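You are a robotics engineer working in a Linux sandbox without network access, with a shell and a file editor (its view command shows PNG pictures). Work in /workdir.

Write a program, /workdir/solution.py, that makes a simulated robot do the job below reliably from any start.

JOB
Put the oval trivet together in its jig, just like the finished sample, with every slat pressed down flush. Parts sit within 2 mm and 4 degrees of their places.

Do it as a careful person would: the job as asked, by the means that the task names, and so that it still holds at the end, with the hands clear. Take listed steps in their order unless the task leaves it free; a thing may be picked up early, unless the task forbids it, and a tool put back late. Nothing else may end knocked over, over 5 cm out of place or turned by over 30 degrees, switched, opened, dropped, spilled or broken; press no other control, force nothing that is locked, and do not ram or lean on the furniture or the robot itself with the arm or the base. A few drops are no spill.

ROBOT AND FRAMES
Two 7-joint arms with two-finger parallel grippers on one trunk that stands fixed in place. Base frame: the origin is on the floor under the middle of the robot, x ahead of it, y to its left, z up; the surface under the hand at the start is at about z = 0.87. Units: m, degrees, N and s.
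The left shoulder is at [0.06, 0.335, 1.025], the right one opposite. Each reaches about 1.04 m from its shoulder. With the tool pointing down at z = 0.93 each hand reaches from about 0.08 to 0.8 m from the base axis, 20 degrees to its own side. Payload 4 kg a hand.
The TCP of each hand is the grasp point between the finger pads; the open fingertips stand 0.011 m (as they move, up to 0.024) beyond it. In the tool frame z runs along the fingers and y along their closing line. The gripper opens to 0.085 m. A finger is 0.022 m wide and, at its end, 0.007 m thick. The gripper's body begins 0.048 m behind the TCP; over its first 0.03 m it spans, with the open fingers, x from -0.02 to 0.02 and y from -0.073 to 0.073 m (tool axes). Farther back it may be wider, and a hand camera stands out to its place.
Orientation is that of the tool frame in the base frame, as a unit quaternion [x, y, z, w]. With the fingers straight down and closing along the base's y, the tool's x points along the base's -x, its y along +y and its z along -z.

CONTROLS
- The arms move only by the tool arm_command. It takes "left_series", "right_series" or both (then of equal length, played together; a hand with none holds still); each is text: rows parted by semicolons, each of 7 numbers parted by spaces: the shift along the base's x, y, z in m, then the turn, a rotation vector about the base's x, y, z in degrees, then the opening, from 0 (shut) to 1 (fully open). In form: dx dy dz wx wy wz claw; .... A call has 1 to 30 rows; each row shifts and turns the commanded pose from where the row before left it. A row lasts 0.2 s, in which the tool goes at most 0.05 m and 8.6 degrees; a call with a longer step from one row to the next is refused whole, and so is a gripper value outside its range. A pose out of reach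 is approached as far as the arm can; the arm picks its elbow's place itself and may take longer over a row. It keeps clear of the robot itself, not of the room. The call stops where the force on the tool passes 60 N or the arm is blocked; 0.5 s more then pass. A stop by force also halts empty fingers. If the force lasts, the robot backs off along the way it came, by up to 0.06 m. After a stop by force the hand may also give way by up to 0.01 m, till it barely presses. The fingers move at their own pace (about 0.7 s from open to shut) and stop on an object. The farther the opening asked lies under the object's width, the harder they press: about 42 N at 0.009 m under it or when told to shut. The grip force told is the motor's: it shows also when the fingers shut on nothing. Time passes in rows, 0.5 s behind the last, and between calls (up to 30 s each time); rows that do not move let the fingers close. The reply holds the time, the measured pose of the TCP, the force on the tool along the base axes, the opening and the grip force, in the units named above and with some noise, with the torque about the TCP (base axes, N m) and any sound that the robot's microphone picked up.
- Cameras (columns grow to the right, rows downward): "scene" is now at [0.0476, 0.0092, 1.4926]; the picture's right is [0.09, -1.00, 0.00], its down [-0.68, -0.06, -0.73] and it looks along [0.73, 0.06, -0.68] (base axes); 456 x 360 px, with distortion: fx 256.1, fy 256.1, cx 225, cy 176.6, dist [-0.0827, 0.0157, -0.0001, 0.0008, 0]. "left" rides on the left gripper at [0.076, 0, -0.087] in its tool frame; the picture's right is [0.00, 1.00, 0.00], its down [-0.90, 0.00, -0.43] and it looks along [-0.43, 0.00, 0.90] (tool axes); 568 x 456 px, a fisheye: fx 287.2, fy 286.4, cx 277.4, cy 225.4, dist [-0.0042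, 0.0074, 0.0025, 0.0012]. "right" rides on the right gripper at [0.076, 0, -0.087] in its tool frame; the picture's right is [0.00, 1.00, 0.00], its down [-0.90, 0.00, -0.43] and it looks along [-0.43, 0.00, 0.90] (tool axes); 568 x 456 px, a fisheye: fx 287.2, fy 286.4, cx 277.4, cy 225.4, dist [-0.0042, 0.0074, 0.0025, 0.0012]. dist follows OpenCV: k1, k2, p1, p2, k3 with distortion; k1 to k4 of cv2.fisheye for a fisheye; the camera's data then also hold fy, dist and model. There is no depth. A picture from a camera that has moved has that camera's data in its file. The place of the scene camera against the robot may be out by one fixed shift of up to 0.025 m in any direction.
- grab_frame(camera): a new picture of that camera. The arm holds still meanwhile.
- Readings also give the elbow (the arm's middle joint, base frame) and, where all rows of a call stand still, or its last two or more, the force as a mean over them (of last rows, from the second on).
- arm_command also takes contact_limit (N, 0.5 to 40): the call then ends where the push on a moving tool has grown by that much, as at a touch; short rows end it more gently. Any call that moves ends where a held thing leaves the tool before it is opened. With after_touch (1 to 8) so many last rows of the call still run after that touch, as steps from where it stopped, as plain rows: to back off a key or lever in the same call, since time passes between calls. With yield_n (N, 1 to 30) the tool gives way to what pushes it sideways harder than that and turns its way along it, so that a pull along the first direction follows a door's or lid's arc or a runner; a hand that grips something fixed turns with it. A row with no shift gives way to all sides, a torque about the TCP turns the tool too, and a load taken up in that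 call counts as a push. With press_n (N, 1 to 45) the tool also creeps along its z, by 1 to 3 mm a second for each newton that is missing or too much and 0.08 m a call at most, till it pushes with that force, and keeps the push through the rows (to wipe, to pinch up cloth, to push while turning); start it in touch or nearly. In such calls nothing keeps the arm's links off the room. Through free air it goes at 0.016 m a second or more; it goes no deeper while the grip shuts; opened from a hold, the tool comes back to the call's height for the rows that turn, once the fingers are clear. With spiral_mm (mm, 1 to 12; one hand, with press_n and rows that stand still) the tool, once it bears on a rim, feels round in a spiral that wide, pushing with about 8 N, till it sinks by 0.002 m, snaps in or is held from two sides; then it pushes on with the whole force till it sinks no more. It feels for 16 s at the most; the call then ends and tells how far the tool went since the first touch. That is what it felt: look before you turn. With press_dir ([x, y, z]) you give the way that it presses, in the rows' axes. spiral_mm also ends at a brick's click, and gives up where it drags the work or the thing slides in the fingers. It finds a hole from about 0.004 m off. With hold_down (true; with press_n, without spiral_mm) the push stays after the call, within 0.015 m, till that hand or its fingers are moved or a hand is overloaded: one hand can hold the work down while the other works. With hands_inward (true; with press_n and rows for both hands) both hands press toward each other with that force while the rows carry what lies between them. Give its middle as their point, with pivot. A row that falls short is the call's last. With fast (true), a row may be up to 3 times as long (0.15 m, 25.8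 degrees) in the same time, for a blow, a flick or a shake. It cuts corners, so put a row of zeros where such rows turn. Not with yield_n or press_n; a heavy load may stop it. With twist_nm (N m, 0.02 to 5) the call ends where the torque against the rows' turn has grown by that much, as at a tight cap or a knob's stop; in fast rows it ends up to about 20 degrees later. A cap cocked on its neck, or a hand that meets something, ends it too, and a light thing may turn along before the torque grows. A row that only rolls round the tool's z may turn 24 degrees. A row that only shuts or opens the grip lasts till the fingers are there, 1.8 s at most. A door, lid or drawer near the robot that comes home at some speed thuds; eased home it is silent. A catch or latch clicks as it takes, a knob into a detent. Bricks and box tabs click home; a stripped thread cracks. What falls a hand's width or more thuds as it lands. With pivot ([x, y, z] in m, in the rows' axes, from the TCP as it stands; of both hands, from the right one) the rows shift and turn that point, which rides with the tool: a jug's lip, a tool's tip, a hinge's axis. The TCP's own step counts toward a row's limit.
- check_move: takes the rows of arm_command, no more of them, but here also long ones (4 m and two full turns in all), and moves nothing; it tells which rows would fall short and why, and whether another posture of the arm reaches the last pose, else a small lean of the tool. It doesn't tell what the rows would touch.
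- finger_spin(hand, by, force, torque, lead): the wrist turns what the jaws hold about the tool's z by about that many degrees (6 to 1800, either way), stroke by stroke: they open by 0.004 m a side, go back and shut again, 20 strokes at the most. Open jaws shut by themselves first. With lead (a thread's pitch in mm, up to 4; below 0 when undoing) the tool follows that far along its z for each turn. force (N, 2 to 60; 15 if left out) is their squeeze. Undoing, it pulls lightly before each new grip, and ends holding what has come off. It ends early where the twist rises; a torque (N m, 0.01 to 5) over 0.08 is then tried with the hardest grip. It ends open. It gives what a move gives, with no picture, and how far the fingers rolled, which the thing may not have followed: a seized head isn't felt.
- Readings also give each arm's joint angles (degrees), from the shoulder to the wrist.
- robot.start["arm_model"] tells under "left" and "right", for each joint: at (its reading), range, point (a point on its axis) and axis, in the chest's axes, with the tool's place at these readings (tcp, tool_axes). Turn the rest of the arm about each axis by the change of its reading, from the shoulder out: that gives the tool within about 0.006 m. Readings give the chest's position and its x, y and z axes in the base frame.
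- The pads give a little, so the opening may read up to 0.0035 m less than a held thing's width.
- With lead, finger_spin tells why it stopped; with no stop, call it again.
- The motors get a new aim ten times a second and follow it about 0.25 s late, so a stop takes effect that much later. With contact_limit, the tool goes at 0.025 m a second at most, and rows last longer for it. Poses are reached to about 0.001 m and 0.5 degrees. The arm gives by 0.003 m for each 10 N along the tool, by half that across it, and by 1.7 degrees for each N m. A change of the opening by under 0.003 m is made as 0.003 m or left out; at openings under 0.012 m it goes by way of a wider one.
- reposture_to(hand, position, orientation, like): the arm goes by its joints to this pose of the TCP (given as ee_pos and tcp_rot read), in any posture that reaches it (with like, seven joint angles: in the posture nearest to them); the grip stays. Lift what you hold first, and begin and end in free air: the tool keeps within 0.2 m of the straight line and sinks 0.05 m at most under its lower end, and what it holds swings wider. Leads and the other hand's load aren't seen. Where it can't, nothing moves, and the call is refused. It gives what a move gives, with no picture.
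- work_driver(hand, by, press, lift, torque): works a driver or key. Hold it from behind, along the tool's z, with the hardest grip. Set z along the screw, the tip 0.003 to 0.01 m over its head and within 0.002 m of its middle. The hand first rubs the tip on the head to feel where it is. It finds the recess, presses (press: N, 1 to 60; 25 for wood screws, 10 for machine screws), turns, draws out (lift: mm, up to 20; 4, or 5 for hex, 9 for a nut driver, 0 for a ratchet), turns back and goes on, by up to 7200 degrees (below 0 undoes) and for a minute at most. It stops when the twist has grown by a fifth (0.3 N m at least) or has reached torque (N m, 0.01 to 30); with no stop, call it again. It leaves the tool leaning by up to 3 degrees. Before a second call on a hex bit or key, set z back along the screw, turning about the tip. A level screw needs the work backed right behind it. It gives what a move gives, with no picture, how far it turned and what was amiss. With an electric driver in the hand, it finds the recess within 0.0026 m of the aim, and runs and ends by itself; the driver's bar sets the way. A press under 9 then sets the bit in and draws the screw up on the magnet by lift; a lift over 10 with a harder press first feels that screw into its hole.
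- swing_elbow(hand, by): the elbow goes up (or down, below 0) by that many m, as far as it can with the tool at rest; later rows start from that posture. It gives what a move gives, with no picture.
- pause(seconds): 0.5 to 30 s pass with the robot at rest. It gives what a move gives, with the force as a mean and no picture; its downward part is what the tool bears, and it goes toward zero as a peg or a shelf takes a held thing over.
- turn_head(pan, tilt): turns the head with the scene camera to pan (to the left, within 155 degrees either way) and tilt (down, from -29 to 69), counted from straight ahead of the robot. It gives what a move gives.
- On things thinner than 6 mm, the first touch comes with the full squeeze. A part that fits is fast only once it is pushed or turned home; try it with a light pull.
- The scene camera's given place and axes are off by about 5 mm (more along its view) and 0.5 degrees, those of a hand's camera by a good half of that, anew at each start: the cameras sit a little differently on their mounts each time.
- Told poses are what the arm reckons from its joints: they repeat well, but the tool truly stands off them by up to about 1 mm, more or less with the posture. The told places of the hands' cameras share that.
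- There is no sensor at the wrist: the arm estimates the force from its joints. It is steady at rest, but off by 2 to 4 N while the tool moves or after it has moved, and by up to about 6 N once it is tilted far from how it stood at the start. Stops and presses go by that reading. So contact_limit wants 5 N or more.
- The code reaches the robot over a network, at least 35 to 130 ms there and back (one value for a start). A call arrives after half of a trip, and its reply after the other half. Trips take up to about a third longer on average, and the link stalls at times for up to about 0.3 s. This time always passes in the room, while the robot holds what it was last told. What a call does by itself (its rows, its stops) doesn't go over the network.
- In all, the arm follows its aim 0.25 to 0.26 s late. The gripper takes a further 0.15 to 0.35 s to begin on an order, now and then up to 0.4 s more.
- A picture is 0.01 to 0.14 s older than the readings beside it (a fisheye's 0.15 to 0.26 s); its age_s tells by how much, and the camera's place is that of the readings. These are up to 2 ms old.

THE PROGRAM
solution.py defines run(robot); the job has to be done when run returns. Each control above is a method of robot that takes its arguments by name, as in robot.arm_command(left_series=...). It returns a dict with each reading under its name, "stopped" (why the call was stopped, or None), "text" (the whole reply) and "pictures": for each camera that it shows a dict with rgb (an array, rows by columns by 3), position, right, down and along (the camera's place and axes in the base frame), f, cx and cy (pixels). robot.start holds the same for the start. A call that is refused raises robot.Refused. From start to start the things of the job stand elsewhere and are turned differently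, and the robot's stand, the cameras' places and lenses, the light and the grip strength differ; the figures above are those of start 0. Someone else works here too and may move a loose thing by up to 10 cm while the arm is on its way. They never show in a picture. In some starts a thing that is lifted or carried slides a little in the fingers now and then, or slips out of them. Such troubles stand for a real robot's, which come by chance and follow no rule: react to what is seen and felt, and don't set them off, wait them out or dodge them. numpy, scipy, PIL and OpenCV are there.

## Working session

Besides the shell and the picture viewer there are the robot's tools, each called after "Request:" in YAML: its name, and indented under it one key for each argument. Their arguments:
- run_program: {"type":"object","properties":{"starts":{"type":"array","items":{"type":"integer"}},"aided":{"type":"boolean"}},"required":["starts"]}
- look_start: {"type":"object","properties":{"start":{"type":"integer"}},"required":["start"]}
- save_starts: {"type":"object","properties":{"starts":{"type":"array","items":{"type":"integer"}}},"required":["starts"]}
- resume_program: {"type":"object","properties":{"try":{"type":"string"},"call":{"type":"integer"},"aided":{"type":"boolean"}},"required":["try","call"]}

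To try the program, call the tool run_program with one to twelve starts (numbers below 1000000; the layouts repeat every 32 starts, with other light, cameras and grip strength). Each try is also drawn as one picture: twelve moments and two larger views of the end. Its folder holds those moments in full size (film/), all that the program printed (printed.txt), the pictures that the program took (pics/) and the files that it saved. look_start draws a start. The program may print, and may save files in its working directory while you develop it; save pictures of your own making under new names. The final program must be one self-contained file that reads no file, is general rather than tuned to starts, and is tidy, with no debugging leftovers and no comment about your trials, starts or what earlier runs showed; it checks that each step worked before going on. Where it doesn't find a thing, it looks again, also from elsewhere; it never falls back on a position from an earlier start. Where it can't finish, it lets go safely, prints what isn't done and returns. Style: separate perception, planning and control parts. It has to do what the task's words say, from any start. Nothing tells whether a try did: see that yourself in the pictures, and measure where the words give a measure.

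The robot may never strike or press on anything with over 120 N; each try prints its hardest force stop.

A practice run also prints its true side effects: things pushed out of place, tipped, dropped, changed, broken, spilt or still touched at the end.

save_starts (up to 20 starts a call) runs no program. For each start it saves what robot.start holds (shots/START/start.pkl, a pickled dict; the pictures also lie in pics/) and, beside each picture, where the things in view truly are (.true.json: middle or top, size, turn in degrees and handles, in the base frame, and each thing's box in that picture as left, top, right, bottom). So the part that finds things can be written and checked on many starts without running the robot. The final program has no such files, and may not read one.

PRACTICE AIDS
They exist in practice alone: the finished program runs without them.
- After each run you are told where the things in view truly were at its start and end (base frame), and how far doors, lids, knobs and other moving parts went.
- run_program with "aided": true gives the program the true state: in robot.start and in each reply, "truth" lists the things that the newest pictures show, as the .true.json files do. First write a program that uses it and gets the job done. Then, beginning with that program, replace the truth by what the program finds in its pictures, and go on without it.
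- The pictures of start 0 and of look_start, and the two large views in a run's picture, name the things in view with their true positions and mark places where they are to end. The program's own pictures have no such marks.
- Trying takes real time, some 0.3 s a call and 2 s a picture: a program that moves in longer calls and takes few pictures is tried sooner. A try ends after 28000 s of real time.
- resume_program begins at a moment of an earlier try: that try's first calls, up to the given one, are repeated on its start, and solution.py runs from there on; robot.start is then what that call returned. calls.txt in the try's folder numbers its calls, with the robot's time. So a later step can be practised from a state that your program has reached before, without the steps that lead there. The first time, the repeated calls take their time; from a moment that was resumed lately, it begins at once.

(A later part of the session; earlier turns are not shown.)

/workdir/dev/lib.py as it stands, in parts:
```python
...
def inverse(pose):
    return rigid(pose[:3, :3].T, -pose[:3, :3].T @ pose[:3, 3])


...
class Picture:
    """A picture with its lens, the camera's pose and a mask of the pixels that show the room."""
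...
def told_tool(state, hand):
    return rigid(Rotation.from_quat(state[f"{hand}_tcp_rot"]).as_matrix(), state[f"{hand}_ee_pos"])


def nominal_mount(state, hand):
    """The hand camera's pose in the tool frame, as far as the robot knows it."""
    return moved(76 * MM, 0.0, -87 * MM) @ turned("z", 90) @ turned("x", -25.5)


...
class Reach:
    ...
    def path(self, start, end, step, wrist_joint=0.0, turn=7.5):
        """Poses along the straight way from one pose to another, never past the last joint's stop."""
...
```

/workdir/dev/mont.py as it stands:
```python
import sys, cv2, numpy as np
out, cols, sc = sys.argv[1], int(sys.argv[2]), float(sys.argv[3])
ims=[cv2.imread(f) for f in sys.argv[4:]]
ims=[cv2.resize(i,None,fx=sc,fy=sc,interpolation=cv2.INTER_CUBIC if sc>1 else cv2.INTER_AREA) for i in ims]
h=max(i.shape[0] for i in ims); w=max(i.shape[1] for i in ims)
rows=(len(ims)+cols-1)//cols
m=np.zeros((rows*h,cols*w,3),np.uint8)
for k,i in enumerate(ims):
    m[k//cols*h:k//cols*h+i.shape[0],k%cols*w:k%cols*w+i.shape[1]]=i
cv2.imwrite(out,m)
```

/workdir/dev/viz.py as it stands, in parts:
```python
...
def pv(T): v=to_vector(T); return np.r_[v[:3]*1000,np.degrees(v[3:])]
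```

Request:
run_program:
  starts: [0,6,10,12]
  aided: true

```text
start 0: the program ran to its end; ended at 87 s after 49 calls; force stops 0; side effects: none; picture: runs/010_start0/film.png
truly, at the start (base frame, m): short maple trivet slat middle [0.534, 0.39, 0.891], turned -95.0 degrees; purpleheart trivet slat middle [0.586, 0.386, 0.891], turned -95.0 degrees; long maple trivet slat middle [0.638, 0.381, 0.891], turned -95.0 degrees; short maple trivet slat middle [0.69, 0.377, 0.891], turned -95.0 degrees; long maple trivet slat middle [0.742, 0.373, 0.891], turned -95.0 degrees; long walnut trivet slat middle [0.665, -0.129, 0.891], turned 0.0 degrees; short walnut trivet slat middle [0.665, -0.171, 0.891], turned 0.0 degrees; cherry trivet slat middle [0.665, -0.213, 0.891], turned 0.0 degrees; padauk trivet slat middle [0.665, -0.255, 0.891], turned 0.0 degrees; short walnut trivet slat middle [0.665, -0.297, 0.891], turned 0.0 degrees; long walnut trivet slat middle [0.665, -0.339, 0.891], turned 0.0 degrees; cherry trivet slat middle [0.665, -0.381, 0.891], turned 0.0 degrees; trivet jig middle [0.66, 0.05, 0.884], turned -90.0 degrees; first trivet parts board middle [0.638, 0.381, 0.877], turned -95.0 degrees
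truly, at the end (base frame, m): short maple trivet slat middle [0.534, 0.39, 0.891], turned -95.0 degrees; purpleheart trivet slat middle [0.586, 0.386, 0.891], turned -95.0 degrees; long maple trivet slat middle [0.638, 0.381, 0.891], turned -95.0 degrees; short maple trivet slat middle [0.69, 0.377, 0.891], turned -95.0 degrees; long maple trivet slat middle [0.742, 0.373, 0.891], turned -95.0 degrees; long walnut trivet slat middle [0.665, -0.129, 0.891], turned 0.0 degrees; short walnut trivet slat middle [0.665, -0.171, 0.891], turned 0.0 degrees; cherry trivet slat middle [0.665, -0.213, 0.891], turned 0.0 degrees; padauk trivet slat middle [0.665, -0.255, 0.891], turned 0.0 degrees; short walnut trivet slat middle [0.665, -0.297, 0.891], turned 0.0 degrees; long walnut trivet slat middle [0.665, -0.339, 0.891], turned 0.0 degrees; cherry trivet slat middle [0.665, -0.381, 0.891], turned 0.0 degrees; trivet jig middle [0.66, 0.05, 0.884], turned -90.0 degrees; finished sample middle [0.917, 0.105, 0.99], turned -93.0 degrees; second trivet parts board middle [0.665, -0.255, 0.877], turned -90.0 degrees; first trivet parts board middle [0.638, 0.381, 0.877], turned -95.0 degrees
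truly, parts that move: standing dowel slides from 0 (shut) to 21 (open) mm: 0 at the start, 0 to 0 on the way, 0 at the end
[662.32  52.49 890.     0.     0.    -0.09]
(array([ 2.03, -1.43,  1.67,  0.25, -0.23,  0.07]), array([660.06,  49.57, 889.93,  -0.02,  -0.09,  -0.09]))
(array([-0.2 ,  1.56, -2.58, -0.11, -0.28, -0.1 ]), array([659.74,  50.37, 889.32,  -0.03,  -0.04,  -0.03]))
clock: 64.4
left_ee_pos: [0.6625, 0.0525, 0.9142]
left_tcp_rot: [0.708, -0.707, 0.001, -0.001]
left_ft_force: [-5.3, 2.7, 25.4]
left_mean force: [-2.56, 0.69, 13.5]
left_ft_torque: [-0.05, 0.39, 0.02]
left_opening: 0.0
left_finger_force: 33.5
left_joint angles: [17.2, 58.7, -26.1, 39.1, 22.3, 85.3, 56.5]
left_elbow: [0.4038, 0.23, 1.2459]
right_ee_pos: [0.3798, -0.4792, 1.0801]
right_tcp_rot: [0.919, 0.384, 0.082, -0.033]
right_ft_force: [0.1, 1.3, 0.8]
right_mean force: [-0.05, 1.37, 0.7]
right_ft_torque: [-0.05, 0.01, 0.14]
right_opening: 0.0852
right_finger_force: 0.0
right_joint angles: [-52.0, 5.0, -19.8, 96.3, -8.4, 76.9, 79.2]
right_elbow: [0.077, -0.3599, 1.4439]
left joints allow a turn about the tool's z of: [130.0, -250.0]
chest position: [-0.0004, 0.0002, 1.025]
chest axes: [[1.0, 0.0, 0.0007], [0.0, 1.0, -0.0001], [-0.0007, 0.0001, 1.0]]
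head pan, tilt: [5.1, 42.8]
rest [-5.3  2.7 25.4] 0.0
up [-0.8 -2.5 -0.9] 0.0017000000000000348
clock: 84.2
left_ee_pos: [0.6623, 0.0528, 0.9142]
left_tcp_rot: [0.708, -0.706, 0.0, -0.001]
left_ft_force: [0.5, -1.9, 6.5]
left_mean force: [0.28, -1.74, 6.78]
left_ft_torque: [0.06, 0.23, 0.13]
left_opening: 0.0
left_finger_force: 33.9
left_joint angles: [17.3, 58.6, -25.7, 39.1, 21.9, 85.4, 56.7]
left_elbow: [0.4031, 0.2289, 1.2471]
right_ee_pos: [0.3803, -0.4793, 1.0799]
right_tcp_rot: [0.92, 0.383, 0.081, -0.034]
right_ft_force: [-0.7, 1.8, 1.1]
right_mean force: [-0.64, 1.78, 1.1]
right_ft_torque: [-0.13, -0.11, 0.15]
right_opening: 0.0852
right_finger_force: 0.0
right_joint angles: [-52.0, 5.0, -19.8, 96.3, -8.4, 76.9, 79.2]
right_elbow: [0.077, -0.3599, 1.4439]
left joints allow a turn about the tool's z of: [130.0, -250.0]
the left tool went since the first touch: [0.0, 0.0001, 0.0]
chest position: [-0.0001, -0.0001, 1.0248]
chest axes: [[1.0, 0.0, 0.0002], [0.0, 1.0, 0.0], [-0
rest [ 0.5 -2.   6.6] 9.999999999998899e-05
up [-1.2 -0.6 -1.8] 0.013699999999999934

start 6: the program ran to its end; ended at 61 s after 42 calls; force stops 0; side effects: none; picture: runs/010_start6/film.png
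truly, at the start (base frame, m): short maple trivet slat middle [0.473, 0.482, 0.891], turned 49.0 degrees; purpleheart trivet slat middle [0.563, 0.405, 0.891], turned -90.0 degrees; long maple trivet slat middle [0.615, 0.405, 0.891], turned -90.0 degrees; short maple trivet slat middle [0.752, 0.419, 0.891], turned -93.0 degrees; long maple trivet slat middle [0.695, 0.457, 0.891], turned 90.0 degrees; long walnut trivet slat middle [0.615, -0.079, 0.891], turned 0.0 degrees; short walnut trivet slat middle [0.555, -0.119, 0.891], turned -2.0 degrees; cherry trivet slat middle [0.615, -0.163, 0.891], turned 0.0 degrees; padauk trivet slat middle [0.615, -0.205, 0.891], turned 0.0 degrees; short walnut trivet slat middle [0.615, -0.247, 0.891], turned 0.0 degrees; long walnut trivet slat middle [0.615, -0.289, 0.891], turned 0.0 degrees; cherry trivet slat middle [0.615, -0.331, 0.891], turned 0.0 degrees; wooden mallet middle [0.648, -0.41, 0.89], turned -88.0 degrees; trivet jig middle [0.61, 0.1, 0.884], turned -90.0 degrees
truly, at the end (base frame, m): short maple trivet slat middle [0.473, 0.482, 0.891], turned 49.0 degrees; purpleheart trivet slat middle [0.563, 0.405, 0.891], turned -90.0 degrees; long maple trivet slat middle [0.615, 0.405, 0.891], turned -90.0 degrees; short maple trivet slat middle [0.752, 0.419, 0.891], turned -93.0 degrees; long maple trivet slat middle [0.695, 0.457, 0.891], turned 90.0 degrees; long walnut trivet slat middle [0.615, -0.079, 0.891], turned 0.0 degrees; short walnut trivet slat middle [0.555, -0.119, 0.891], turned -2.0 degrees; cherry trivet slat middle [0.615, -0.163, 0.891], turned 0.0 degrees; padauk trivet slat middle [0.615, -0.205, 0.891], turned 0.0 degrees; short walnut trivet slat middle [0.615, -0.247,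 0.891], turned 0.0 degrees; long walnut trivet slat middle [0.615, -0.289, 0.891], turned 0.0 degrees; cherry trivet slat middle [0.615, -0.331, 0.891], turned 0.0 degrees; trivet jig middle [0.61, 0.1, 0.884], turned -90.0 degrees; first trivet parts board middle [0.615, 0.405, 0.877], turned -90.0 degrees; finished sample middle [0.857, 0.112, 0.99], turned -88.0 degrees; second trivet parts board middle [0.615, -0.205, 0.877], turned -90.0 degrees
truly, parts that move: standing dowel slides from 0 (shut) to 21 (open) mm: 0 at the start, 0 to 0 on the way, 0 at the end
[611.65 100.13 890.     0.     0.    -0.14]
(array([-2.85,  2.77,  1.82, -0.33, -0.14, -0.24]), array([609.84, 100.32, 889.38,   0.01,  -0.03,   0.04]))
(array([ 0.02, -0.14, -4.34,  0.33,  0.1 , -0.04]), array([610.17, 100.79, 888.78,   0.02,  -0.04,   0.06]))

start 10: the program ran to its end; ended at 62 s after 42 calls; force stops 0; side effects: none; picture: runs/010_start10/film.png
truly, at the start (base frame, m): short maple trivet slat middle [0.526, 0.467, 0.891], turned 95.0 degrees; purpleheart trivet slat middle [0.607, 0.37, 0.891], turned -93.0 degrees; long maple trivet slat middle [0.659, 0.368, 0.891], turned -93.0 degrees; short maple trivet slat middle [0.711, 0.366, 0.891], turned -93.0 degrees; long maple trivet slat middle [0.8, 0.431, 0.891], turned -95.0 degrees; long walnut trivet slat middle [0.596, -0.127, 0.891], turned -2.0 degrees; short walnut trivet slat middle [0.567, -0.173, 0.891], turned -10.0 degrees; cherry trivet slat middle [0.665, -0.213, 0.891], turned 0.0 degrees; padauk trivet slat middle [0.665, -0.255, 0.891], turned 0.0 degrees; short walnut trivet slat middle [0.665, -0.297, 0.891], turned 0.0 degrees; long walnut trivet slat middle [0.665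, -0.339, 0.891], turned 0.0 degrees; cherry trivet slat middle [0.665, -0.381, 0.891], turned 0.0 degrees; trivet jig middle [0.66, 0.05, 0.884], turned -90.0 degrees; first trivet parts board middle [0.659, 0.368, 0.877], turned -93.0 degrees
truly, at the end (base frame, m): short maple trivet slat middle [0.526, 0.467, 0.891], turned 95.0 degrees; purpleheart trivet slat middle [0.607, 0.37, 0.891], turned -93.0 degrees; long maple trivet slat middle [0.659, 0.368, 0.891], turned -93.0 degrees; short maple trivet slat middle [0.711, 0.366, 0.891], turned -93.0 degrees; long maple trivet slat middle [0.8, 0.431, 0.891], turned -95.0 degrees; long walnut trivet slat middle [0.596, -0.127, 0.891], turned -2.0 degrees; short walnut trivet slat middle [0.567, -0.173, 0.891], turned -10.0 degrees; cherry trivet slat middle [0.665, -0.213, 0.891], turned 0.0 degrees; padauk trivet slat middle [0.665, -0.255, 0.891], turned 0.0 degrees; short walnut trivet slat middle [0.665, -0.297, 0.891], turned 0.0 degrees; long walnut trivet slat middle [0.665, -0.339, 0.891], turned 0.0 degrees; cherry trivet slat middle [0.665, -0.381, 0.891], turned 0.0 degrees; trivet jig middle [0.66, 0.05, 0.884], turned -90.0 degrees; first trivet parts board middle [0.659, 0.368, 0.877], turned -93.0 degrees; finished sample middle [0.915, 0.101, 0.99], turned -90.0 degrees; second trivet parts board middle [0.665, -0.255, 0.877], turned -90.0 degrees
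truly, parts that move: standing dowel slides from 0 (shut) to 21 (open) mm: 0 at the start, 0 to 0 on the way, 0 at the end
[659.7   52.92 890.     0.     0.     0.18]
(array([-2.09,  1.25,  6.96, -0.  ,  0.03, -0.08]), array([660.58,  49.85, 890.69,  -0.03,  -0.19,   0.15]))
(array([ 0.97,  1.57,  1.37, -0.03, -0.06,  0.16]), array([660.13,  50.67, 889.21,  -0.03,  -0.09,   0.06]))

start 12: the program ran to its end; ended at 62 s after 42 calls; force stops 0; side effects: none; picture: runs/010_start12/film.png
truly, at the start (base frame, m): short maple trivet slat middle [0.597, 0.378, 0.891], turned 79.0 degrees; purpleheart trivet slat middle [0.632, 0.29, 0.891], turned -99.0 degrees; long maple trivet slat middle [0.684, 0.282, 0.891], turned -99.0 degrees; short maple trivet slat middle [0.735, 0.274, 0.891], turned -99.0 degrees; long maple trivet slat middle [0.825, 0.296, 0.891], turned -76.0 degrees; long walnut trivet slat middle [0.715, -0.229, 0.891], turned 0.0 degrees; short walnut trivet slat middle [0.715, -0.271, 0.891], turned 0.0 degrees; cherry trivet slat middle [0.715, -0.313, 0.891], turned 0.0 degrees; padauk trivet slat middle [0.715, -0.355, 0.891], turned 0.0 degrees; short walnut trivet slat middle [0.715, -0.397, 0.891], turned 0.0 degrees; long walnut trivet slat middle [0.715, -0.439, 0.891], turned 0.0 degrees; cherry trivet slat middle [0.715, -0.481, 0.891], turned 0.0 degrees
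truly, at the end (base frame, m): short maple trivet slat middle [0.597, 0.378, 0.891], turned 79.0 degrees; purpleheart trivet slat middle [0.632, 0.29, 0.891], turned -99.0 degrees; long maple trivet slat middle [0.684, 0.282, 0.891], turned -99.0 degrees; short maple trivet slat middle [0.735, 0.274, 0.891], turned -99.0 degrees; long maple trivet slat middle [0.825, 0.296, 0.891], turned -76.0 degrees; long walnut trivet slat middle [0.715, -0.229, 0.891], turned 0.0 degrees; short walnut trivet slat middle [0.715, -0.271, 0.891], turned 0.0 degrees; cherry trivet slat middle [0.715, -0.313, 0.891], turned 0.0 degrees; padauk trivet slat middle [0.715, -0.355, 0.891], turned 0.0 degrees; short walnut trivet slat middle [0.715, -0.397, 0.891], turned 0.0 degrees; long walnut trivet slat middle [0.715, -0.439, 0.891], turned 0.0 degrees; cherry trivet slat middle [0.715, -0.481, 0.891], turned 0.0 degrees; trivet jig middle [0.71, -0.05, 0.884], turned -90.0 degrees; first trivet parts board middle [0.684, 0.282, 0.877], turned -99.0 degrees; finished sample middle [0.962, -0.04, 0.99], turned -90.0 degrees; second trivet parts board middle [0.715, -0.355, 0.877], turned -90.0 degrees
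truly, parts that move: standing dowel slides from 0 (shut) to 21 (open) mm: 0 at the start, 0 to 0 on the way, 0 at the end
[710.18 -49.13 890.     0.     0.    -0.1 ]
(array([-0.28, -5.39, -4.96,  0.29, -0.16,  0.03]), array([710.37, -49.81, 889.64,   0.07,  -0.06,  -0.01]))
(array([-0.58,  0.72,  0.33, -0.14,  0.14,  0.02]), array([709.69, -49.98, 889.19,  -0.06,  -0.03,  -0.15]))
```

```bash
cd /workdir && ls runs
```

```text
002_start1
003_start0
004_start0
005_start0
006_start0
007_start0
008_start0
009_start0
010_start0
010_start10
010_start12
010_start6
```

Request:
run_program:
  starts: [1,2,3,4,7,8,9,11,14,15]
  aided: true

```text
start 1: the program ran to its end; ended at 62 s after 42 calls; force stops 0; side effects: none; picture: runs/011_start1/film.png
truly, at the start (base frame, m): short maple trivet slat middle [0.493, 0.432, 0.891], turned -94.0 degrees; purpleheart trivet slat middle [0.565, 0.366, 0.891], turned -89.0 degrees; long maple trivet slat middle [0.617, 0.366, 0.891], turned -89.0 degrees; short maple trivet slat middle [0.669, 0.367, 0.891], turned -89.0 degrees; long maple trivet slat middle [0.744, 0.445, 0.891], turned 97.0 degrees; long walnut trivet slat middle [0.615, -0.129, 0.891], turned 0.0 degrees; short walnut trivet slat middle [0.532, -0.165, 0.891], turned -10.0 degrees; cherry trivet slat middle [0.615, -0.213, 0.891], turned 0.0 degrees; padauk trivet slat middle [0.615, -0.255, 0.891], turned 0.0 degrees; short walnut trivet slat middle [0.615, -0.297, 0.891], turned 0.0 degrees; long walnut trivet slat middle [0.615, -0.339, 0.891], turned 0.0 degrees; cherry trivet slat middle [0.615, -0.381, 0.891], turned 0.0 degrees; second trivet parts board middle [0.615, -0.255, 0.877], turned -90.0 degrees; trivet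 jig middle [0.61, 0.05, 0.884], turned -90.0 degrees; first trivet parts board middle [0.617, 0.366, 0.877], turned -89.0 degrees
truly, at the end (base frame, m): short maple trivet slat middle [0.493, 0.432, 0.891], turned -94.0 degrees; purpleheart trivet slat middle [0.565, 0.366, 0.891], turned -89.0 degrees; long maple trivet slat middle [0.617, 0.366, 0.891], turned -89.0 degrees; short maple trivet slat middle [0.669, 0.367, 0.891], turned -89.0 degrees; long maple trivet slat middle [0.744, 0.445, 0.891], turned 97.0 degrees; long walnut trivet slat middle [0.615, -0.129, 0.891], turned 0.0 degrees; short walnut trivet slat middle [0.532, -0.165, 0.891], turned -10.0 degrees; cherry trivet slat middle [0.615, -0.213, 0.891], turned 0.0 degrees; padauk trivet slat middle [0.615, -0.255, 0.891], turned 0.0 degrees; short walnut trivet slat middle [0.615, -0.297, 0.891], turned 0.0 degrees; long walnut trivet slat middle [0.615, -0.339, 0.891], turned 0.0 degrees; cherry trivet slat middle [0.615, -0.381, 0.891], turned 0.0 degrees; trivet jig middle [0.61, 0.05, 0.884], turned -90.0 degrees; first trivet parts board middle [0.617, 0.366, 0.877], turned -89.0 degrees; finished sample middle [0.86, 0.044, 0.99], turned -85.0 degrees; second trivet parts board middle [0.615, -0.255, 0.877], turned -90.0 degrees
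truly, parts that move: standing dowel slides from 0 (shut) to 21 (open) mm: 0 at the start, 0 to 0 on the way, 0 at the end
[613.14  53.72 890.     0.     0.    -0.  ]
(array([ 0.13, -0.63,  4.79,  0.21,  0.26, -0.11]), array([610.18,  50.21, 889.22,  -0.03,  -0.11,  -0.09]))
(array([-1.46,  2.66, -1.9 , -0.07, -0.09,  0.11]), array([609.96,  50.19, 889.62,  -0.05,  -0.11,  -0.09]))

start 2: the program ran to its end; ended at 61 s after 42 calls; force stops 0; side effects: none; picture: runs/011_start2/film.png
truly, at the start (base frame, m): short maple trivet slat middle [0.529, 0.407, 0.891], turned -90.0 degrees; purpleheart trivet slat middle [0.581, 0.407, 0.891], turned -90.0 degrees; long maple trivet slat middle [0.633, 0.406, 0.891], turned -90.0 degrees; short maple trivet slat middle [0.685, 0.406, 0.891], turned -90.0 degrees; long maple trivet slat middle [0.737, 0.405, 0.891], turned -90.0 degrees; long walnut trivet slat middle [0.665, -0.079, 0.891], turned 0.0 degrees; short walnut trivet slat middle [0.665, -0.121, 0.891], turned 0.0 degrees; cherry trivet slat middle [0.665, -0.163, 0.891], turned 0.0 degrees; padauk trivet slat middle [0.665, -0.205, 0.891], turned 0.0 degrees; short walnut trivet slat middle [0.665, -0.247, 0.891], turned 0.0 degrees; long walnut trivet slat middle [0.665, -0.289, 0.891], turned 0.0 degrees; cherry trivet slat middle [0.793, -0.142, 0.891], turned -96.0 degrees; first trivet parts board middle [0.633, 0.406, 0.877], turned -90.0 degrees; trivet jig middle [0.66, 0.1, 0.884], turned -90.0 degrees; wooden mallet middle [0.698, -0.41, 0.89], turned -88.0 degrees
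truly, at the end (base frame, m): short maple trivet slat middle [0.529, 0.407, 0.891], turned -90.0 degrees; purpleheart trivet slat middle [0.581, 0.407, 0.891], turned -90.0 degrees; long maple trivet slat middle [0.633, 0.406, 0.891], turned -90.0 degrees; short maple trivet slat middle [0.685, 0.406, 0.891], turned -90.0 degrees; long maple trivet slat middle [0.737, 0.405, 0.891], turned -90.0 degrees; long walnut trivet slat middle [0.665, -0.079, 0.891], turned 0.0 degrees; short walnut trivet slat middle [0.665, -0.121, 0.891], turned 0.0 degrees; cherry trivet slat middle [0.665, -0.163, 0.891], turned 0.0 degrees; padauk trivet slat middle [0.665, -0.205, 0.891], turned 0.0 degrees; short walnut trivet slat middle [0.665, -0.247, 0.891], turned 0.0 degrees; long walnut trivet slat middle [0.665, -0.289, 0.891], turned 0.0 degrees; cherry trivet slat middle [0.793, -0.142, 0.891], turned -96.0 degrees; trivet jig middle [0.66, 0.1, 0.884], turned -90.0 degrees; first trivet parts board middle [0.633, 0.406, 0.877], turned -90.0 degrees; finished sample middle [0.91, 0.139, 0.99], turned -95.0 degrees; second trivet parts board middle [0.665, -0.205, 0.877], turned -90.0 degrees
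truly, parts that move: standing dowel slides from 0 (shut) to 21 (open) mm: 0 at the start, 0 to 0 on the way, 0 at the end
[661.13 101.96 890.     0.     0.     0.15]
(array([ 0.73, -1.42, -2.95, -0.01, -0.39,  0.11]), array([660.74,  99.54, 889.59,  -0.08,  -0.15,  -0.11]))
(array([ 3.09,  1.38, -2.81,  0.1 ,  0.06,  0.3 ]), array([661.67, 100.74, 889.86,  -0.11,  -0.38,  -0.02]))

start 3: the program ran to its end; ended at 62 s after 42 calls; force stops 0; side effects: none; picture: runs/011_start3/film.png
truly, at the start (base frame, m): short maple trivet slat middle [0.427, 0.226, 0.891], turned -81.0 degrees; purpleheart trivet slat middle [0.478, 0.234, 0.891], turned -81.0 degrees; long maple trivet slat middle [0.53, 0.242, 0.891], turned -81.0 degrees; short maple trivet slat middle [0.581, 0.25, 0.891], turned -81.0 degrees; long maple trivet slat middle [0.632, 0.258, 0.891], turned -81.0 degrees; long walnut trivet slat middle [0.561, -0.277, 0.891], turned -1.0 degrees; short walnut trivet slat middle [0.648, -0.317, 0.891], turned 178.0 degrees; cherry trivet slat middle [0.56, -0.361, 0.891], turned -1.0 degrees; padauk trivet slat middle [0.56, -0.403, 0.891], turned -1.0 degrees; short walnut trivet slat middle [0.559, -0.445, 0.891], turned -1.0 degrees; long walnut trivet slat middle [0.559, -0.487, 0.891], turned -1.0 degrees; cherry trivet slat middle [0.558, -0.529, 0.891], turned -1.0 degrees; first trivet parts board middle [0.53, 0.242, 0.877], turned -81.0 degrees; trivet jig middle [0.56, -0.1, 0.884], turned -90.0 degrees; second trivet parts board middle [0.56, -0.403, 0.877], turned -91.0 degrees; finished sample middle [0.803, -0.063, 0.99], turned -90.0 degrees
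truly, at the end (base frame, m): short maple trivet slat middle [0.427, 0.226, 0.891], turned -81.0 degrees; purpleheart trivet slat middle [0.478, 0.234, 0.891], turned -81.0 degrees; long maple trivet slat middle [0.53, 0.242, 0.891], turned -81.0 degrees; short maple trivet slat middle [0.581, 0.25, 0.891], turned -81.0 degrees; long maple trivet slat middle [0.632, 0.258, 0.891], turned -81.0 degrees; long walnut trivet slat middle [0.561, -0.277, 0.891], turned -1.0 degrees; short walnut trivet slat middle [0.648, -0.317, 0.891], turned 178.0 degrees; cherry trivet slat middle [0.56, -0.361, 0.891], turned -1.0 degrees; padauk trivet slat middle [0.56, -0.403, 0.891], turned -1.0 degrees; short walnut trivet slat middle [0.559, -0.445, 0.891], turned -1.0 degrees; long walnut trivet slat middle [0.559, -0.487, 0.891], turned -1.0 degrees; cherry trivet slat middle [0.558, -0.529, 0.891], turned -1.0 degrees; trivet jig middle [0.56, -0.1, 0.884], turned -90.0 degrees; second trivet parts board middle [0.56, -0.403, 0.877], turned -91.0 degrees; finished sample middle [0.803, -0.063, 0.99], turned -90.0 degrees; first trivet parts board middle [0.53, 0.242, 0.877], turned -81.0 degrees
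truly, parts that move: standing dowel slides from 0 (shut) to 21 (open) mm: 0 at the start, 0 to 0 on the way, 0 at the end
[562.46 -97.   890.     0.     0.     0.1 ]
(array([-1.36, -0.07,  0.49, -0.04, -0.  , -0.08]), array([ 559.66, -100.5 ,  889.61,   -0.11,   -0.02,    0.09]))
(array([ 2.08,  2.9 , -7.45,  0.  , -0.16, -0.06]), array([560.19, -99.81, 889.19,  -0.11,   0.  ,   0.11]))

start 4: the program ran to its end; ended at 64 s after 42 calls; force stops 0; side effects: none; picture: runs/011_start4/film.png
truly, at the start (base frame, m): short maple trivet slat middle [0.578, 0.255, 0.891], turned -90.0 degrees; purpleheart trivet slat middle [0.63, 0.255, 0.891], turned -90.0 degrees; long maple trivet slat middle [0.682, 0.255, 0.891], turned -90.0 degrees; short maple trivet slat middle [0.805, 0.156, 0.891], turned 86.0 degrees; long maple trivet slat middle [0.786, 0.254, 0.891], turned -90.0 degrees; long walnut trivet slat middle [0.665, -0.229, 0.891], turned 0.0 degrees; short walnut trivet slat middle [0.665, -0.271, 0.891], turned 0.0 degrees; cherry trivet slat middle [0.665, -0.313, 0.891], turned 0.0 degrees; padauk trivet slat middle [0.665, -0.355, 0.891], turned 0.0 degrees; short walnut trivet slat middle [0.665, -0.397, 0.891], turned 0.0 degrees; long walnut trivet slat middle [0.665, -0.439, 0.891], turned 0.0 degrees; cherry trivet slat middle [0.665, -0.481, 0.891], turned 0.0 degrees; air filter door middle [0.249, -0.89, 1.33], turned to 0.0 degrees (shut 0.0, open 110.0)
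truly, at the end (base frame, m): short maple trivet slat middle [0.578, 0.255, 0.891], turned -90.0 degrees; purpleheart trivet slat middle [0.63, 0.255, 0.891], turned -90.0 degrees; long maple trivet slat middle [0.682, 0.255, 0.891], turned -90.0 degrees; short maple trivet slat middle [0.805, 0.156, 0.891], turned 86.0 degrees; long maple trivet slat middle [0.786, 0.254, 0.891], turned -90.0 degrees; long walnut trivet slat middle [0.665, -0.229, 0.891], turned 0.0 degrees; short walnut trivet slat middle [0.665, -0.271, 0.891], turned 0.0 degrees; cherry trivet slat middle [0.665, -0.313, 0.891], turned 0.0 degrees; padauk trivet slat middle [0.665, -0.355, 0.891], turned 0.0 degrees; short walnut trivet slat middle [0.665, -0.397, 0.891], turned 0.0 degrees; long walnut trivet slat middle [0.665, -0.439, 0.891], turned 0.0 degrees; cherry trivet slat middle [0.665, -0.481, 0.891], turned 0.0 degrees; trivet jig middle [0.66, -0.05, 0.884], turned -90.0 degrees; first trivet parts board middle [0.682, 0.255, 0.877], turned -90.0 degrees; finished sample middle [0.923, 0.0, 0.99], turned -90.0 degrees; second trivet parts board middle [0.665, -0.355, 0.877], turned -90.0 degrees
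truly, parts that move: air filter door turns from 0 (shut) to 110 (open) degrees: 0 at the start, 0 to 0 on the way, 0 at the end; standing dowel slides from 0 (shut) to 21 (open) mm: 0 at the start, 0 to 0 on the way, 0 at the end
[659.41 -48.09 890.     0.     0.    -0.04]
(array([-0.71,  0.07,  0.84, -0.25,  0.18, -0.08]), array([659.82, -49.83, 889.39,  -0.09,  -0.03,  -0.01]))
(array([0.68, 0.75, 1.44, 0.08, 0.2 , 0.05]), array([659.68, -50.19, 889.25,  -0.08,   0.  ,  -0.12]))

start 7: the program ran to its end; ended at 62 s after 42 calls; force stops 0; side effects: none; picture: runs/011_start7/film.png
truly, at the start (base frame, m): short maple trivet slat middle [0.487, 0.319, 0.891], turned -100.0 degrees; purpleheart trivet slat middle [0.538, 0.311, 0.891], turned -100.0 degrees; long maple trivet slat middle [0.59, 0.302, 0.891], turned -100.0 degrees; short maple trivet slat middle [0.641, 0.293, 0.891], turned -100.0 degrees; long maple trivet slat middle [0.689, 0.363, 0.891], turned 78.0 degrees; long walnut trivet slat middle [0.615, -0.229, 0.891], turned 0.0 degrees; short walnut trivet slat middle [0.615, -0.271, 0.891], turned 0.0 degrees; cherry trivet slat middle [0.615, -0.313, 0.891], turned 0.0 degrees; padauk trivet slat middle [0.615, -0.355, 0.891], turned 0.0 degrees; short walnut trivet slat middle [0.615, -0.397, 0.891], turned 0.0 degrees; long walnut trivet slat middle [0.615, -0.439, 0.891], turned 0.0 degrees; cherry trivet slat middle [0.615, -0.481, 0.891], turned 0.0 degrees; first trivet parts board middle [0.59, 0.302, 0.877], turned -100.0 degrees; trivet jig middle [0.61, -0.05, 0.884], turned -90.0 degrees; second trivet parts board middle [0.615, -0.355, 0.877], turned -90.0 degrees
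truly, at the end (base frame, m): short maple trivet slat middle [0.487, 0.319, 0.891], turned -100.0 degrees; purpleheart trivet slat middle [0.538, 0.311, 0.891], turned -100.0 degrees; long maple trivet slat middle [0.59, 0.302, 0.891], turned -100.0 degrees; short maple trivet slat middle [0.641, 0.293, 0.891], turned -100.0 degrees; long maple trivet slat middle [0.689, 0.363, 0.891], turned 78.0 degrees; long walnut trivet slat middle [0.615, -0.229, 0.891], turned 0.0 degrees; short walnut trivet slat middle [0.615, -0.271, 0.891], turned 0.0 degrees; cherry trivet slat middle [0.615, -0.313, 0.891], turned 0.0 degrees; padauk trivet slat middle [0.615, -0.355, 0.891], turned 0.0 degrees; short walnut trivet slat middle [0.615, -0.397, 0.891], turned 0.0 degrees; long walnut trivet slat middle [0.615, -0.439, 0.891], turned 0.0 degrees; cherry trivet slat middle [0.615, -0.481, 0.891], turned 0.0 degrees; trivet jig middle [0.61, -0.05, 0.884], turned -90.0 degrees; finished sample middle [0.856, -0.019, 0.99], turned -87.0 degrees; first trivet parts board middle [0.59, 0.302, 0.877], turned -100.0 degrees; second trivet parts board middle [0.615, -0.355, 0.877], turned -90.0 degrees
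truly, parts that move: standing dowel slides from 0 (shut) to 21 (open) mm: 0 at the start, 0 to 0 on the way, 0 at the end
[608.35 -47.76 890.     0.     0.    -0.1 ]
(array([ 2.36, -1.98, -3.24,  0.23,  0.19, -0.35]), array([610.67, -50.19, 889.41,   0.03,   0.  ,  -0.26]))
(array([-1.3 ,  1.23,  1.81, -0.08,  0.03, -0.08]), array([608.98, -49.78, 889.51,   0.03,   0.  ,  -0.14]))

start 8: the program ran to its end; ended at 62 s after 42 calls; force stops 0; side effects: none; picture: runs/011_start8/film.png
truly, at the start (base frame, m): short maple trivet slat middle [0.439, 0.214, 0.891], turned 18.0 degrees; purpleheart trivet slat middle [0.501, 0.401, 0.891], turned -93.0 degrees; long maple trivet slat middle [0.571, 0.314, 0.891], turned -89.0 degrees; short maple trivet slat middle [0.611, 0.253, 0.891], turned -78.0 degrees; long maple trivet slat middle [0.675, 0.315, 0.891], turned -89.0 degrees; long walnut trivet slat middle [0.565, -0.179, 0.891], turned 0.0 degrees; short walnut trivet slat middle [0.565, -0.221, 0.891], turned 0.0 degrees; cherry trivet slat middle [0.565, -0.263, 0.891], turned 0.0 degrees; padauk trivet slat middle [0.698, -0.27, 0.891], turned -99.0 degrees; short walnut trivet slat middle [0.565, -0.347, 0.891], turned 0.0 degrees; long walnut trivet slat middle [0.565, -0.389, 0.891], turned 0.0 degrees; cherry trivet slat middle [0.565, -0.431, 0.891], turned 0.0 degrees; trivet jig middle [0.56, 0.0, 0.884], turned -90.0 degrees; first trivet parts board middle [0.571, 0.314, 0.877], turned -89.0 degrees; second trivet parts board middle [0.565, -0.305, 0.877], turned -90.0 degrees; finished sample middle [0.807, 0.04, 0.99], turned -89.0 degrees
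truly, at the end (base frame, m): short maple trivet slat middle [0.439, 0.214, 0.891], turned 18.0 degrees; purpleheart trivet slat middle [0.501, 0.401, 0.891], turned -93.0 degrees; long maple trivet slat middle [0.571, 0.314, 0.891], turned -89.0 degrees; short maple trivet slat middle [0.611, 0.253, 0.891], turned -78.0 degrees; long maple trivet slat middle [0.675, 0.315, 0.891], turned -89.0 degrees; long walnut trivet slat middle [0.565, -0.179, 0.891], turned 0.0 degrees; short walnut trivet slat middle [0.565, -0.221, 0.891], turned 0.0 degrees; cherry trivet slat middle [0.565, -0.263, 0.891], turned 0.0 degrees; padauk trivet slat middle [0.698, -0.27, 0.891], turned -99.0 degrees; short walnut trivet slat middle [0.565, -0.347, 0.891], turned 0.0 degrees; long walnut trivet slat middle [0.565, -0.389, 0.891], turned 0.0 degrees; cherry trivet slat middle [0.565, -0.431, 0.891], turned 0.0 degrees; trivet jig middle [0.56, 0.0, 0.884], turned -90.0 degrees; first trivet parts board middle [0.571, 0.314, 0.877], turned -89.0 degrees; finished sample middle [0.807, 0.04, 0.99], turned -89.0 degrees; second trivet parts board middle [0.565, -0.305, 0.877], turned -90.0 degrees
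truly, parts that move: standing dowel slides from 0 (shut) to 21 (open) mm: 0 at the start, 0 to 0 on the way, 0 at the end
[559.22   0.61 890.     0.     0.     0.27]
(array([-0.13, -0.61, -0.62, -0.15,  0.12,  0.24]), array([559.85,   0.46, 889.59,  -0.04,  -0.06,  -0.  ]))
(array([-0.52,  2.  , -0.55, -0.27, -0.1 ,  0.09]), array([560.1 ,  -0.01, 888.98,  -0.04,  -0.02,  -0.1 ]))

start 9: the program ran to its end; ended at 63 s after 42 calls; force stops 0; side effects: none; picture: runs/011_start9/film.png
truly, at the start (base frame, m): short maple trivet slat middle [0.532, 0.313, 0.891], turned -84.0 degrees; purpleheart trivet slat middle [0.613, 0.305, 0.891], turned -90.0 degrees; long maple trivet slat middle [0.665, 0.305, 0.891], turned -90.0 degrees; short maple trivet slat middle [0.717, 0.305, 0.891], turned -90.0 degrees; long maple trivet slat middle [0.769, 0.305, 0.891], turned -90.0 degrees; long walnut trivet slat middle [0.665, -0.179, 0.891], turned 0.0 degrees; short walnut trivet slat middle [0.804, -0.192, 0.891], turned -79.0 degrees; cherry trivet slat middle [0.665, -0.263, 0.891], turned 0.0 degrees; padauk trivet slat middle [0.665, -0.305, 0.891], turned 0.0 degrees; short walnut trivet slat middle [0.665, -0.347, 0.891], turned 0.0 degrees; long walnut trivet slat middle [0.665, -0.389, 0.891], turned 0.0 degrees; cherry trivet slat middle [0.665, -0.431, 0.891], turned 0.0 degrees; first trivet parts board middle [0.665, 0.305, 0.877], turned -90.0 degrees; trivet jig middle [0.66, 0.0, 0.884], turned -90.0 degrees
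truly, at the end (base frame, m): short maple trivet slat middle [0.532, 0.313, 0.891], turned -84.0 degrees; purpleheart trivet slat middle [0.613, 0.305, 0.891], turned -90.0 degrees; long maple trivet slat middle [0.665, 0.305, 0.891], turned -90.0 degrees; short maple trivet slat middle [0.717, 0.305, 0.891], turned -90.0 degrees; long maple trivet slat middle [0.769, 0.305, 0.891], turned -90.0 degrees; long walnut trivet slat middle [0.665, -0.179, 0.891], turned 0.0 degrees; short walnut trivet slat middle [0.804, -0.192, 0.891], turned -79.0 degrees; cherry trivet slat middle [0.665, -0.263, 0.891], turned 0.0 degrees; padauk trivet slat middle [0.665, -0.305, 0.891], turned 0.0 degrees; short walnut trivet slat middle [0.665, -0.347, 0.891], turned 0.0 degrees; long walnut trivet slat middle [0.665, -0.389, 0.891], turned 0.0 degrees; cherry trivet slat middle [0.665, -0.431, 0.891], turned 0.0 degrees; trivet jig middle [0.66, 0.0, 0.884], turned -90.0 degrees; first trivet parts board middle [0.665, 0.305, 0.877], turned -90.0 degrees; finished sample middle [0.905, 0.062, 0.99], turned -87.0 degrees; second trivet parts board middle [0.665, -0.305, 0.877], turned -90.0 degrees
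truly, parts that move: standing dowel slides from 0 (shut) to 21 (open) mm: 0 at the start, 0 to 0 on the way, 0 at the end
[659.79  -0.22 890.     0.     0.    -0.29]
(array([-2.84, -0.9 ,  0.54,  0.07, -0.39,  0.01]), array([659.85,   0.14, 889.63,  -0.05,   0.02,   0.08]))
(array([-2.6 ,  0.32,  0.86,  0.08,  0.21, -0.27]), array([659.35,   0.42, 888.73,  -0.01,   0.17,   0.04]))

start 11: the program ran to its end; ended at 64 s after 42 calls; force stops 0; side effects: none; picture: runs/011_start11/film.png
truly, at the start (base frame, m): short maple trivet slat middle [0.476, 0.321, 0.891], turned 47.0 degrees; purpleheart trivet slat middle [0.563, 0.255, 0.891], turned -90.0 degrees; long maple trivet slat middle [0.615, 0.255, 0.891], turned -90.0 degrees; short maple trivet slat middle [0.667, 0.255, 0.891], turned -90.0 degrees; long maple trivet slat middle [0.719, 0.255, 0.891], turned -90.0 degrees; long walnut trivet slat middle [0.615, -0.229, 0.891], turned 0.0 degrees; short walnut trivet slat middle [0.615, -0.271, 0.891], turned 0.0 degrees; cherry trivet slat middle [0.75, -0.261, 0.891], turned 87.0 degrees; padauk trivet slat middle [0.615, -0.355, 0.891], turned 0.0 degrees; short walnut trivet slat middle [0.491, -0.297, 0.891], turned -92.0 degrees; long walnut trivet slat middle [0.615, -0.439, 0.891], turned 0.0 degrees; cherry trivet slat middle [0.615, -0.481, 0.891], turned 0.0 degrees; first trivet parts board middle [0.615, 0.255, 0.877], turned -90.0 degrees; trivet jig middle [0.61, -0.05, 0.884], turned -90.0 degrees; second trivet parts board middle [0.615, -0.355, 0.877], turned -90.0 degrees
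truly, at the end (base frame, m): short maple trivet slat middle [0.476, 0.321, 0.891], turned 47.0 degrees; purpleheart trivet slat middle [0.563, 0.255, 0.891], turned -90.0 degrees; long maple trivet slat middle [0.615, 0.255, 0.891], turned -90.0 degrees; short maple trivet slat middle [0.667, 0.255, 0.891], turned -90.0 degrees; long maple trivet slat middle [0.719, 0.255, 0.891], turned -90.0 degrees; long walnut trivet slat middle [0.615, -0.229, 0.891], turned 0.0 degrees; short walnut trivet slat middle [0.615, -0.271, 0.891], turned 0.0 degrees; cherry trivet slat middle [0.75, -0.261, 0.891], turned 87.0 degrees; padauk trivet slat middle [0.615, -0.355, 0.891], turned 0.0 degrees; short walnut trivet slat middle [0.491, -0.297, 0.891], turned -92.0 degrees; long walnut trivet slat middle [0.615, -0.439, 0.891], turned 0.0 degrees; cherry trivet slat middle [0.615, -0.481, 0.891], turned 0.0 degrees; trivet jig middle [0.61, -0.05, 0.884], turned -90.0 degrees; first trivet parts board middle [0.615, 0.255, 0.877], turned -90.0 degrees; finished sample middle [0.856, 0.027, 0.99], turned -91.0 degrees; second trivet parts board middle [0.615, -0.355, 0.877], turned -90.0 degrees
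truly, parts that move: standing dowel slides from 0 (shut) to 21 (open) mm: 0 at the start, 0 to 0 on the way, 0 at the end
[610.29 -50.14 890.     0.     0.    -0.13]
(array([-0.02,  0.36,  0.9 ,  0.22, -0.17, -0.1 ]), array([609.87, -49.68, 889.51,   0.  ,  -0.07,   0.09]))
(array([ 1.  ,  1.97, -4.14, -0.16, -0.34,  0.35]), array([610.24, -49.81, 889.5 ,  -0.01,  -0.08,   0.06]))

start 14: the program ran to its end; ended at 61 s after 42 calls; force stops 0; side effects: none; picture: runs/011_start14/film.png
truly, at the start (base frame, m): short maple trivet slat middle [0.542, 0.331, 0.891], turned 98.0 degrees; purpleheart trivet slat middle [0.612, 0.377, 0.891], turned -94.0 degrees; long maple trivet slat middle [0.664, 0.373, 0.891], turned -94.0 degrees; short maple trivet slat middle [0.716, 0.37, 0.891], turned -94.0 degrees; long maple trivet slat middle [0.768, 0.366, 0.891], turned -94.0 degrees; long walnut trivet slat middle [0.665, -0.129, 0.891], turned 0.0 degrees; short walnut trivet slat middle [0.788, -0.18, 0.891], turned -176.0 degrees; cherry trivet slat middle [0.665, -0.213, 0.891], turned 0.0 degrees; padauk trivet slat middle [0.665, -0.255, 0.891], turned 0.0 degrees; short walnut trivet slat middle [0.665, -0.297, 0.891], turned 0.0 degrees; long walnut trivet slat middle [0.624, -0.339, 0.891], turned 0.0 degrees; cherry trivet slat middle [0.665, -0.381, 0.891], turned 0.0 degrees; trivet jig middle [0.66, 0.05, 0.884], turned -90.0 degrees; second trivet parts board middle [0.665, -0.255, 0.877], turned -90.0 degrees; first trivet parts board middle [0.664, 0.373, 0.877], turned -94.0 degrees
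truly, at the end (base frame, m): short maple trivet slat middle [0.542, 0.331, 0.891], turned 98.0 degrees; purpleheart trivet slat middle [0.612, 0.377, 0.891], turned -94.0 degrees; long maple trivet slat middle [0.664, 0.373, 0.891], turned -94.0 degrees; short maple trivet slat middle [0.716, 0.37, 0.891], turned -94.0 degrees; long maple trivet slat middle [0.768, 0.366, 0.891], turned -94.0 degrees; long walnut trivet slat middle [0.665, -0.129, 0.891], turned 0.0 degrees; short walnut trivet slat middle [0.788, -0.18, 0.891], turned -176.0 degrees; cherry trivet slat middle [0.665, -0.213, 0.891], turned 0.0 degrees; padauk trivet slat middle [0.665, -0.255, 0.891], turned 0.0 degrees; short walnut trivet slat middle [0.665, -0.297, 0.891], turned 0.0 degrees; long walnut trivet slat middle [0.624, -0.339, 0.891], turned 0.0 degrees; cherry trivet slat middle [0.665, -0.381, 0.891], turned 0.0 degrees; trivet jig middle [0.66, 0.05, 0.884], turned -90.0 degrees; first trivet parts board middle [0.664, 0.373, 0.877], turned -94.0 degrees; finished sample middle [0.917, 0.107, 0.99], turned -94.0 degrees; second trivet parts board middle [0.665, -0.255, 0.877], turned -90.0 degrees
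truly, parts that move: standing dowel slides from 0 (shut) to 21 (open) mm: 0 at the start, 0 to 0 on the way, 0 at the end
[659.46  53.19 890.     0.     0.    -0.04]
(array([ 3.23,  1.57, -2.05, -0.17, -0.33, -0.11]), array([660.44,  50.09, 889.41,   0.  ,   0.04,  -0.1 ]))
(array([-1.56,  0.78,  3.32, -0.32,  0.01, -0.03]), array([659.54,  50.59, 888.9 ,  -0.  ,   0.05,  -0.15]))

start 15: the program ran to its end; ended at 61 s after 42 calls; force stops 0; side effects: none; picture: runs/011_start15/film.png
truly, at the start (base frame, m): short maple trivet slat middle [0.557, 0.331, 0.891], turned -82.0 degrees; purpleheart trivet slat middle [0.608, 0.338, 0.891], turned -82.0 degrees; long maple trivet slat middle [0.66, 0.345, 0.891], turned -82.0 degrees; short maple trivet slat middle [0.711, 0.352, 0.891], turned -82.0 degrees; long maple trivet slat middle [0.799, 0.337, 0.891], turned -80.0 degrees; long walnut trivet slat middle [0.665, -0.179, 0.891], turned 0.0 degrees; short walnut trivet slat middle [0.665, -0.221, 0.891], turned 0.0 degrees; cherry trivet slat middle [0.665, -0.263, 0.891], turned 0.0 degrees; padauk trivet slat middle [0.665, -0.305, 0.891], turned 0.0 degrees; short walnut trivet slat middle [0.796, -0.21, 0.891], turned -175.0 degrees; long walnut trivet slat middle [0.665, -0.389, 0.891], turned 0.0 degrees; cherry trivet slat middle [0.665, -0.431, 0.891], turned 0.0 degrees; first trivet parts board middle [0.66, 0.345, 0.877], turned -82.0 degrees
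truly, at the end (base frame, m): short maple trivet slat middle [0.557, 0.331, 0.891], turned -82.0 degrees; purpleheart trivet slat middle [0.608, 0.338, 0.891], turned -82.0 degrees; long maple trivet slat middle [0.66, 0.345, 0.891], turned -82.0 degrees; short maple trivet slat middle [0.711, 0.352, 0.891], turned -82.0 degrees; long maple trivet slat middle [0.799, 0.337, 0.891], turned -80.0 degrees; long walnut trivet slat middle [0.665, -0.179, 0.891], turned 0.0 degrees; short walnut trivet slat middle [0.665, -0.221, 0.891], turned 0.0 degrees; cherry trivet slat middle [0.665, -0.263, 0.891], turned 0.0 degrees; padauk trivet slat middle [0.665, -0.305, 0.891], turned 0.0 degrees; short walnut trivet slat middle [0.796, -0.21, 0.891], turned -175.0 degrees; long walnut trivet slat middle [0.665, -0.389, 0.891], turned 0.0 degrees; cherry trivet slat middle [0.665, -0.431, 0.891], turned 0.0 degrees; trivet jig middle [0.66, 0.0, 0.884], turned -90.0 degrees; first trivet parts board middle [0.66, 0.345, 0.877], turned -82.0 degrees; finished sample middle [0.918, 0.025, 0.99], turned -90.0 degrees; second trivet parts board middle [0.665, -0.305, 0.877], turned -90.0 degrees
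truly, parts that move: standing dowel slides from 0 (shut) to 21 (open) mm: 0 at the start, 0 to 0 on the way, 0 at the end
[662.49  -1.42 890.     0.     0.     0.13]
(array([ 2.36,  0.92, -1.13,  0.1 ,  0.19, -0.05]), array([660.28,   0.56, 889.33,   0.06,  -0.03,  -0.02]))
(array([ 0.53, -1.13, -2.36,  0.18, -0.37,  0.2 ]), array([659.72,  -0.03, 889.54,   0.04,  -0.01,  -0.02]))
```

```bash
cd /workdir
python3 dev/mont.py v/a.png 4 0.8 $(ls runs/010_start6/pics/0{04,05,07,08,10,11,13,14,16,17}_*.png 2>/dev/null) ; ls runs/010_start6/pics | grep png | tr '\n' ' '
```

```text
000_left.png 000_right.png 000_scene.png 004_left.png 005_right.png 007_left.png 008_right.png 011_left.png 012_right.png 014_left.png 015_right.png 017_left.png 018_right.png 022_right.png 025_right.png 027_right.png 030_right.png 032_right.png 035_right.png 039_left.png 041_left.png 044_left.png 046_left.png 049_left.png 051_left.png 
```

```bash
cd /workdir && python3 dev/mont.py v/a.png 3 1 $(for k in 004_left 007_left 011_left 014_left 017_left 005_right 008_right 012_right 018_right; do echo runs/010_start6/pics/$k.png; done); python3 - <<'E'
import sys; sys.path.insert(0,'dev')
from viz import *
for n in range(0,16,3):
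    s=pickle.load(open(f'shots/{n}/start.pkl','rb'))
    print(n,[pv(inverse(nominal_mount(s,h))@inverse(told_tool(s,h))@Picture(s['pictures'][h]).told).round(2) for h in ('left','right')], s['pictures']['left']['f'],s['pictures']['left']['rgb'].shape)
E
```

```text
0 [array([-0.  , -1.04, -0.38,  0.  ,  0.  ,  0.07]), array([-0.4 ,  0.69,  0.88,  0.  ,  0.03,  0.07])] 287.2 (456, 568, 3)
3 [array([ 0.7 , -0.49,  0.32,  0.03, -0.07, -0.08]), array([-1.25, -0.71,  0.1 ,  0.03, -0.05, -0.06])] 287.2 (456, 568, 3)
6 [array([-0.5 ,  0.24,  0.67,  0.01,  0.08, -0.03]), array([ 1.2 , -1.26, -0.38, -0.02,  0.11, -0.02])] 287.2 (456, 568, 3)
9 [array([-0.6 ,  0.05,  0.41,  0.06,  0.04, -0.05]), array([ 1.2 , -0.67, -0.21,  0.1 ,  0.01, -0.  ])] 287.2 (456, 568, 3)
12 [array([-0.6 , -0.09,  0.18, -0.04, -0.  ,  0.07]), array([ 1.25, -0.48,  0.55, -0.08, -0.02,  0.08])] 287.2 (456, 568, 3)
15 [array([-0.05, -1.07, -0.07,  0.01,  0.16,  0.09]), array([0.2 , 0.45, 0.38, 0.08, 0.09, 0.05])] 287.2 (456, 568, 3)
```

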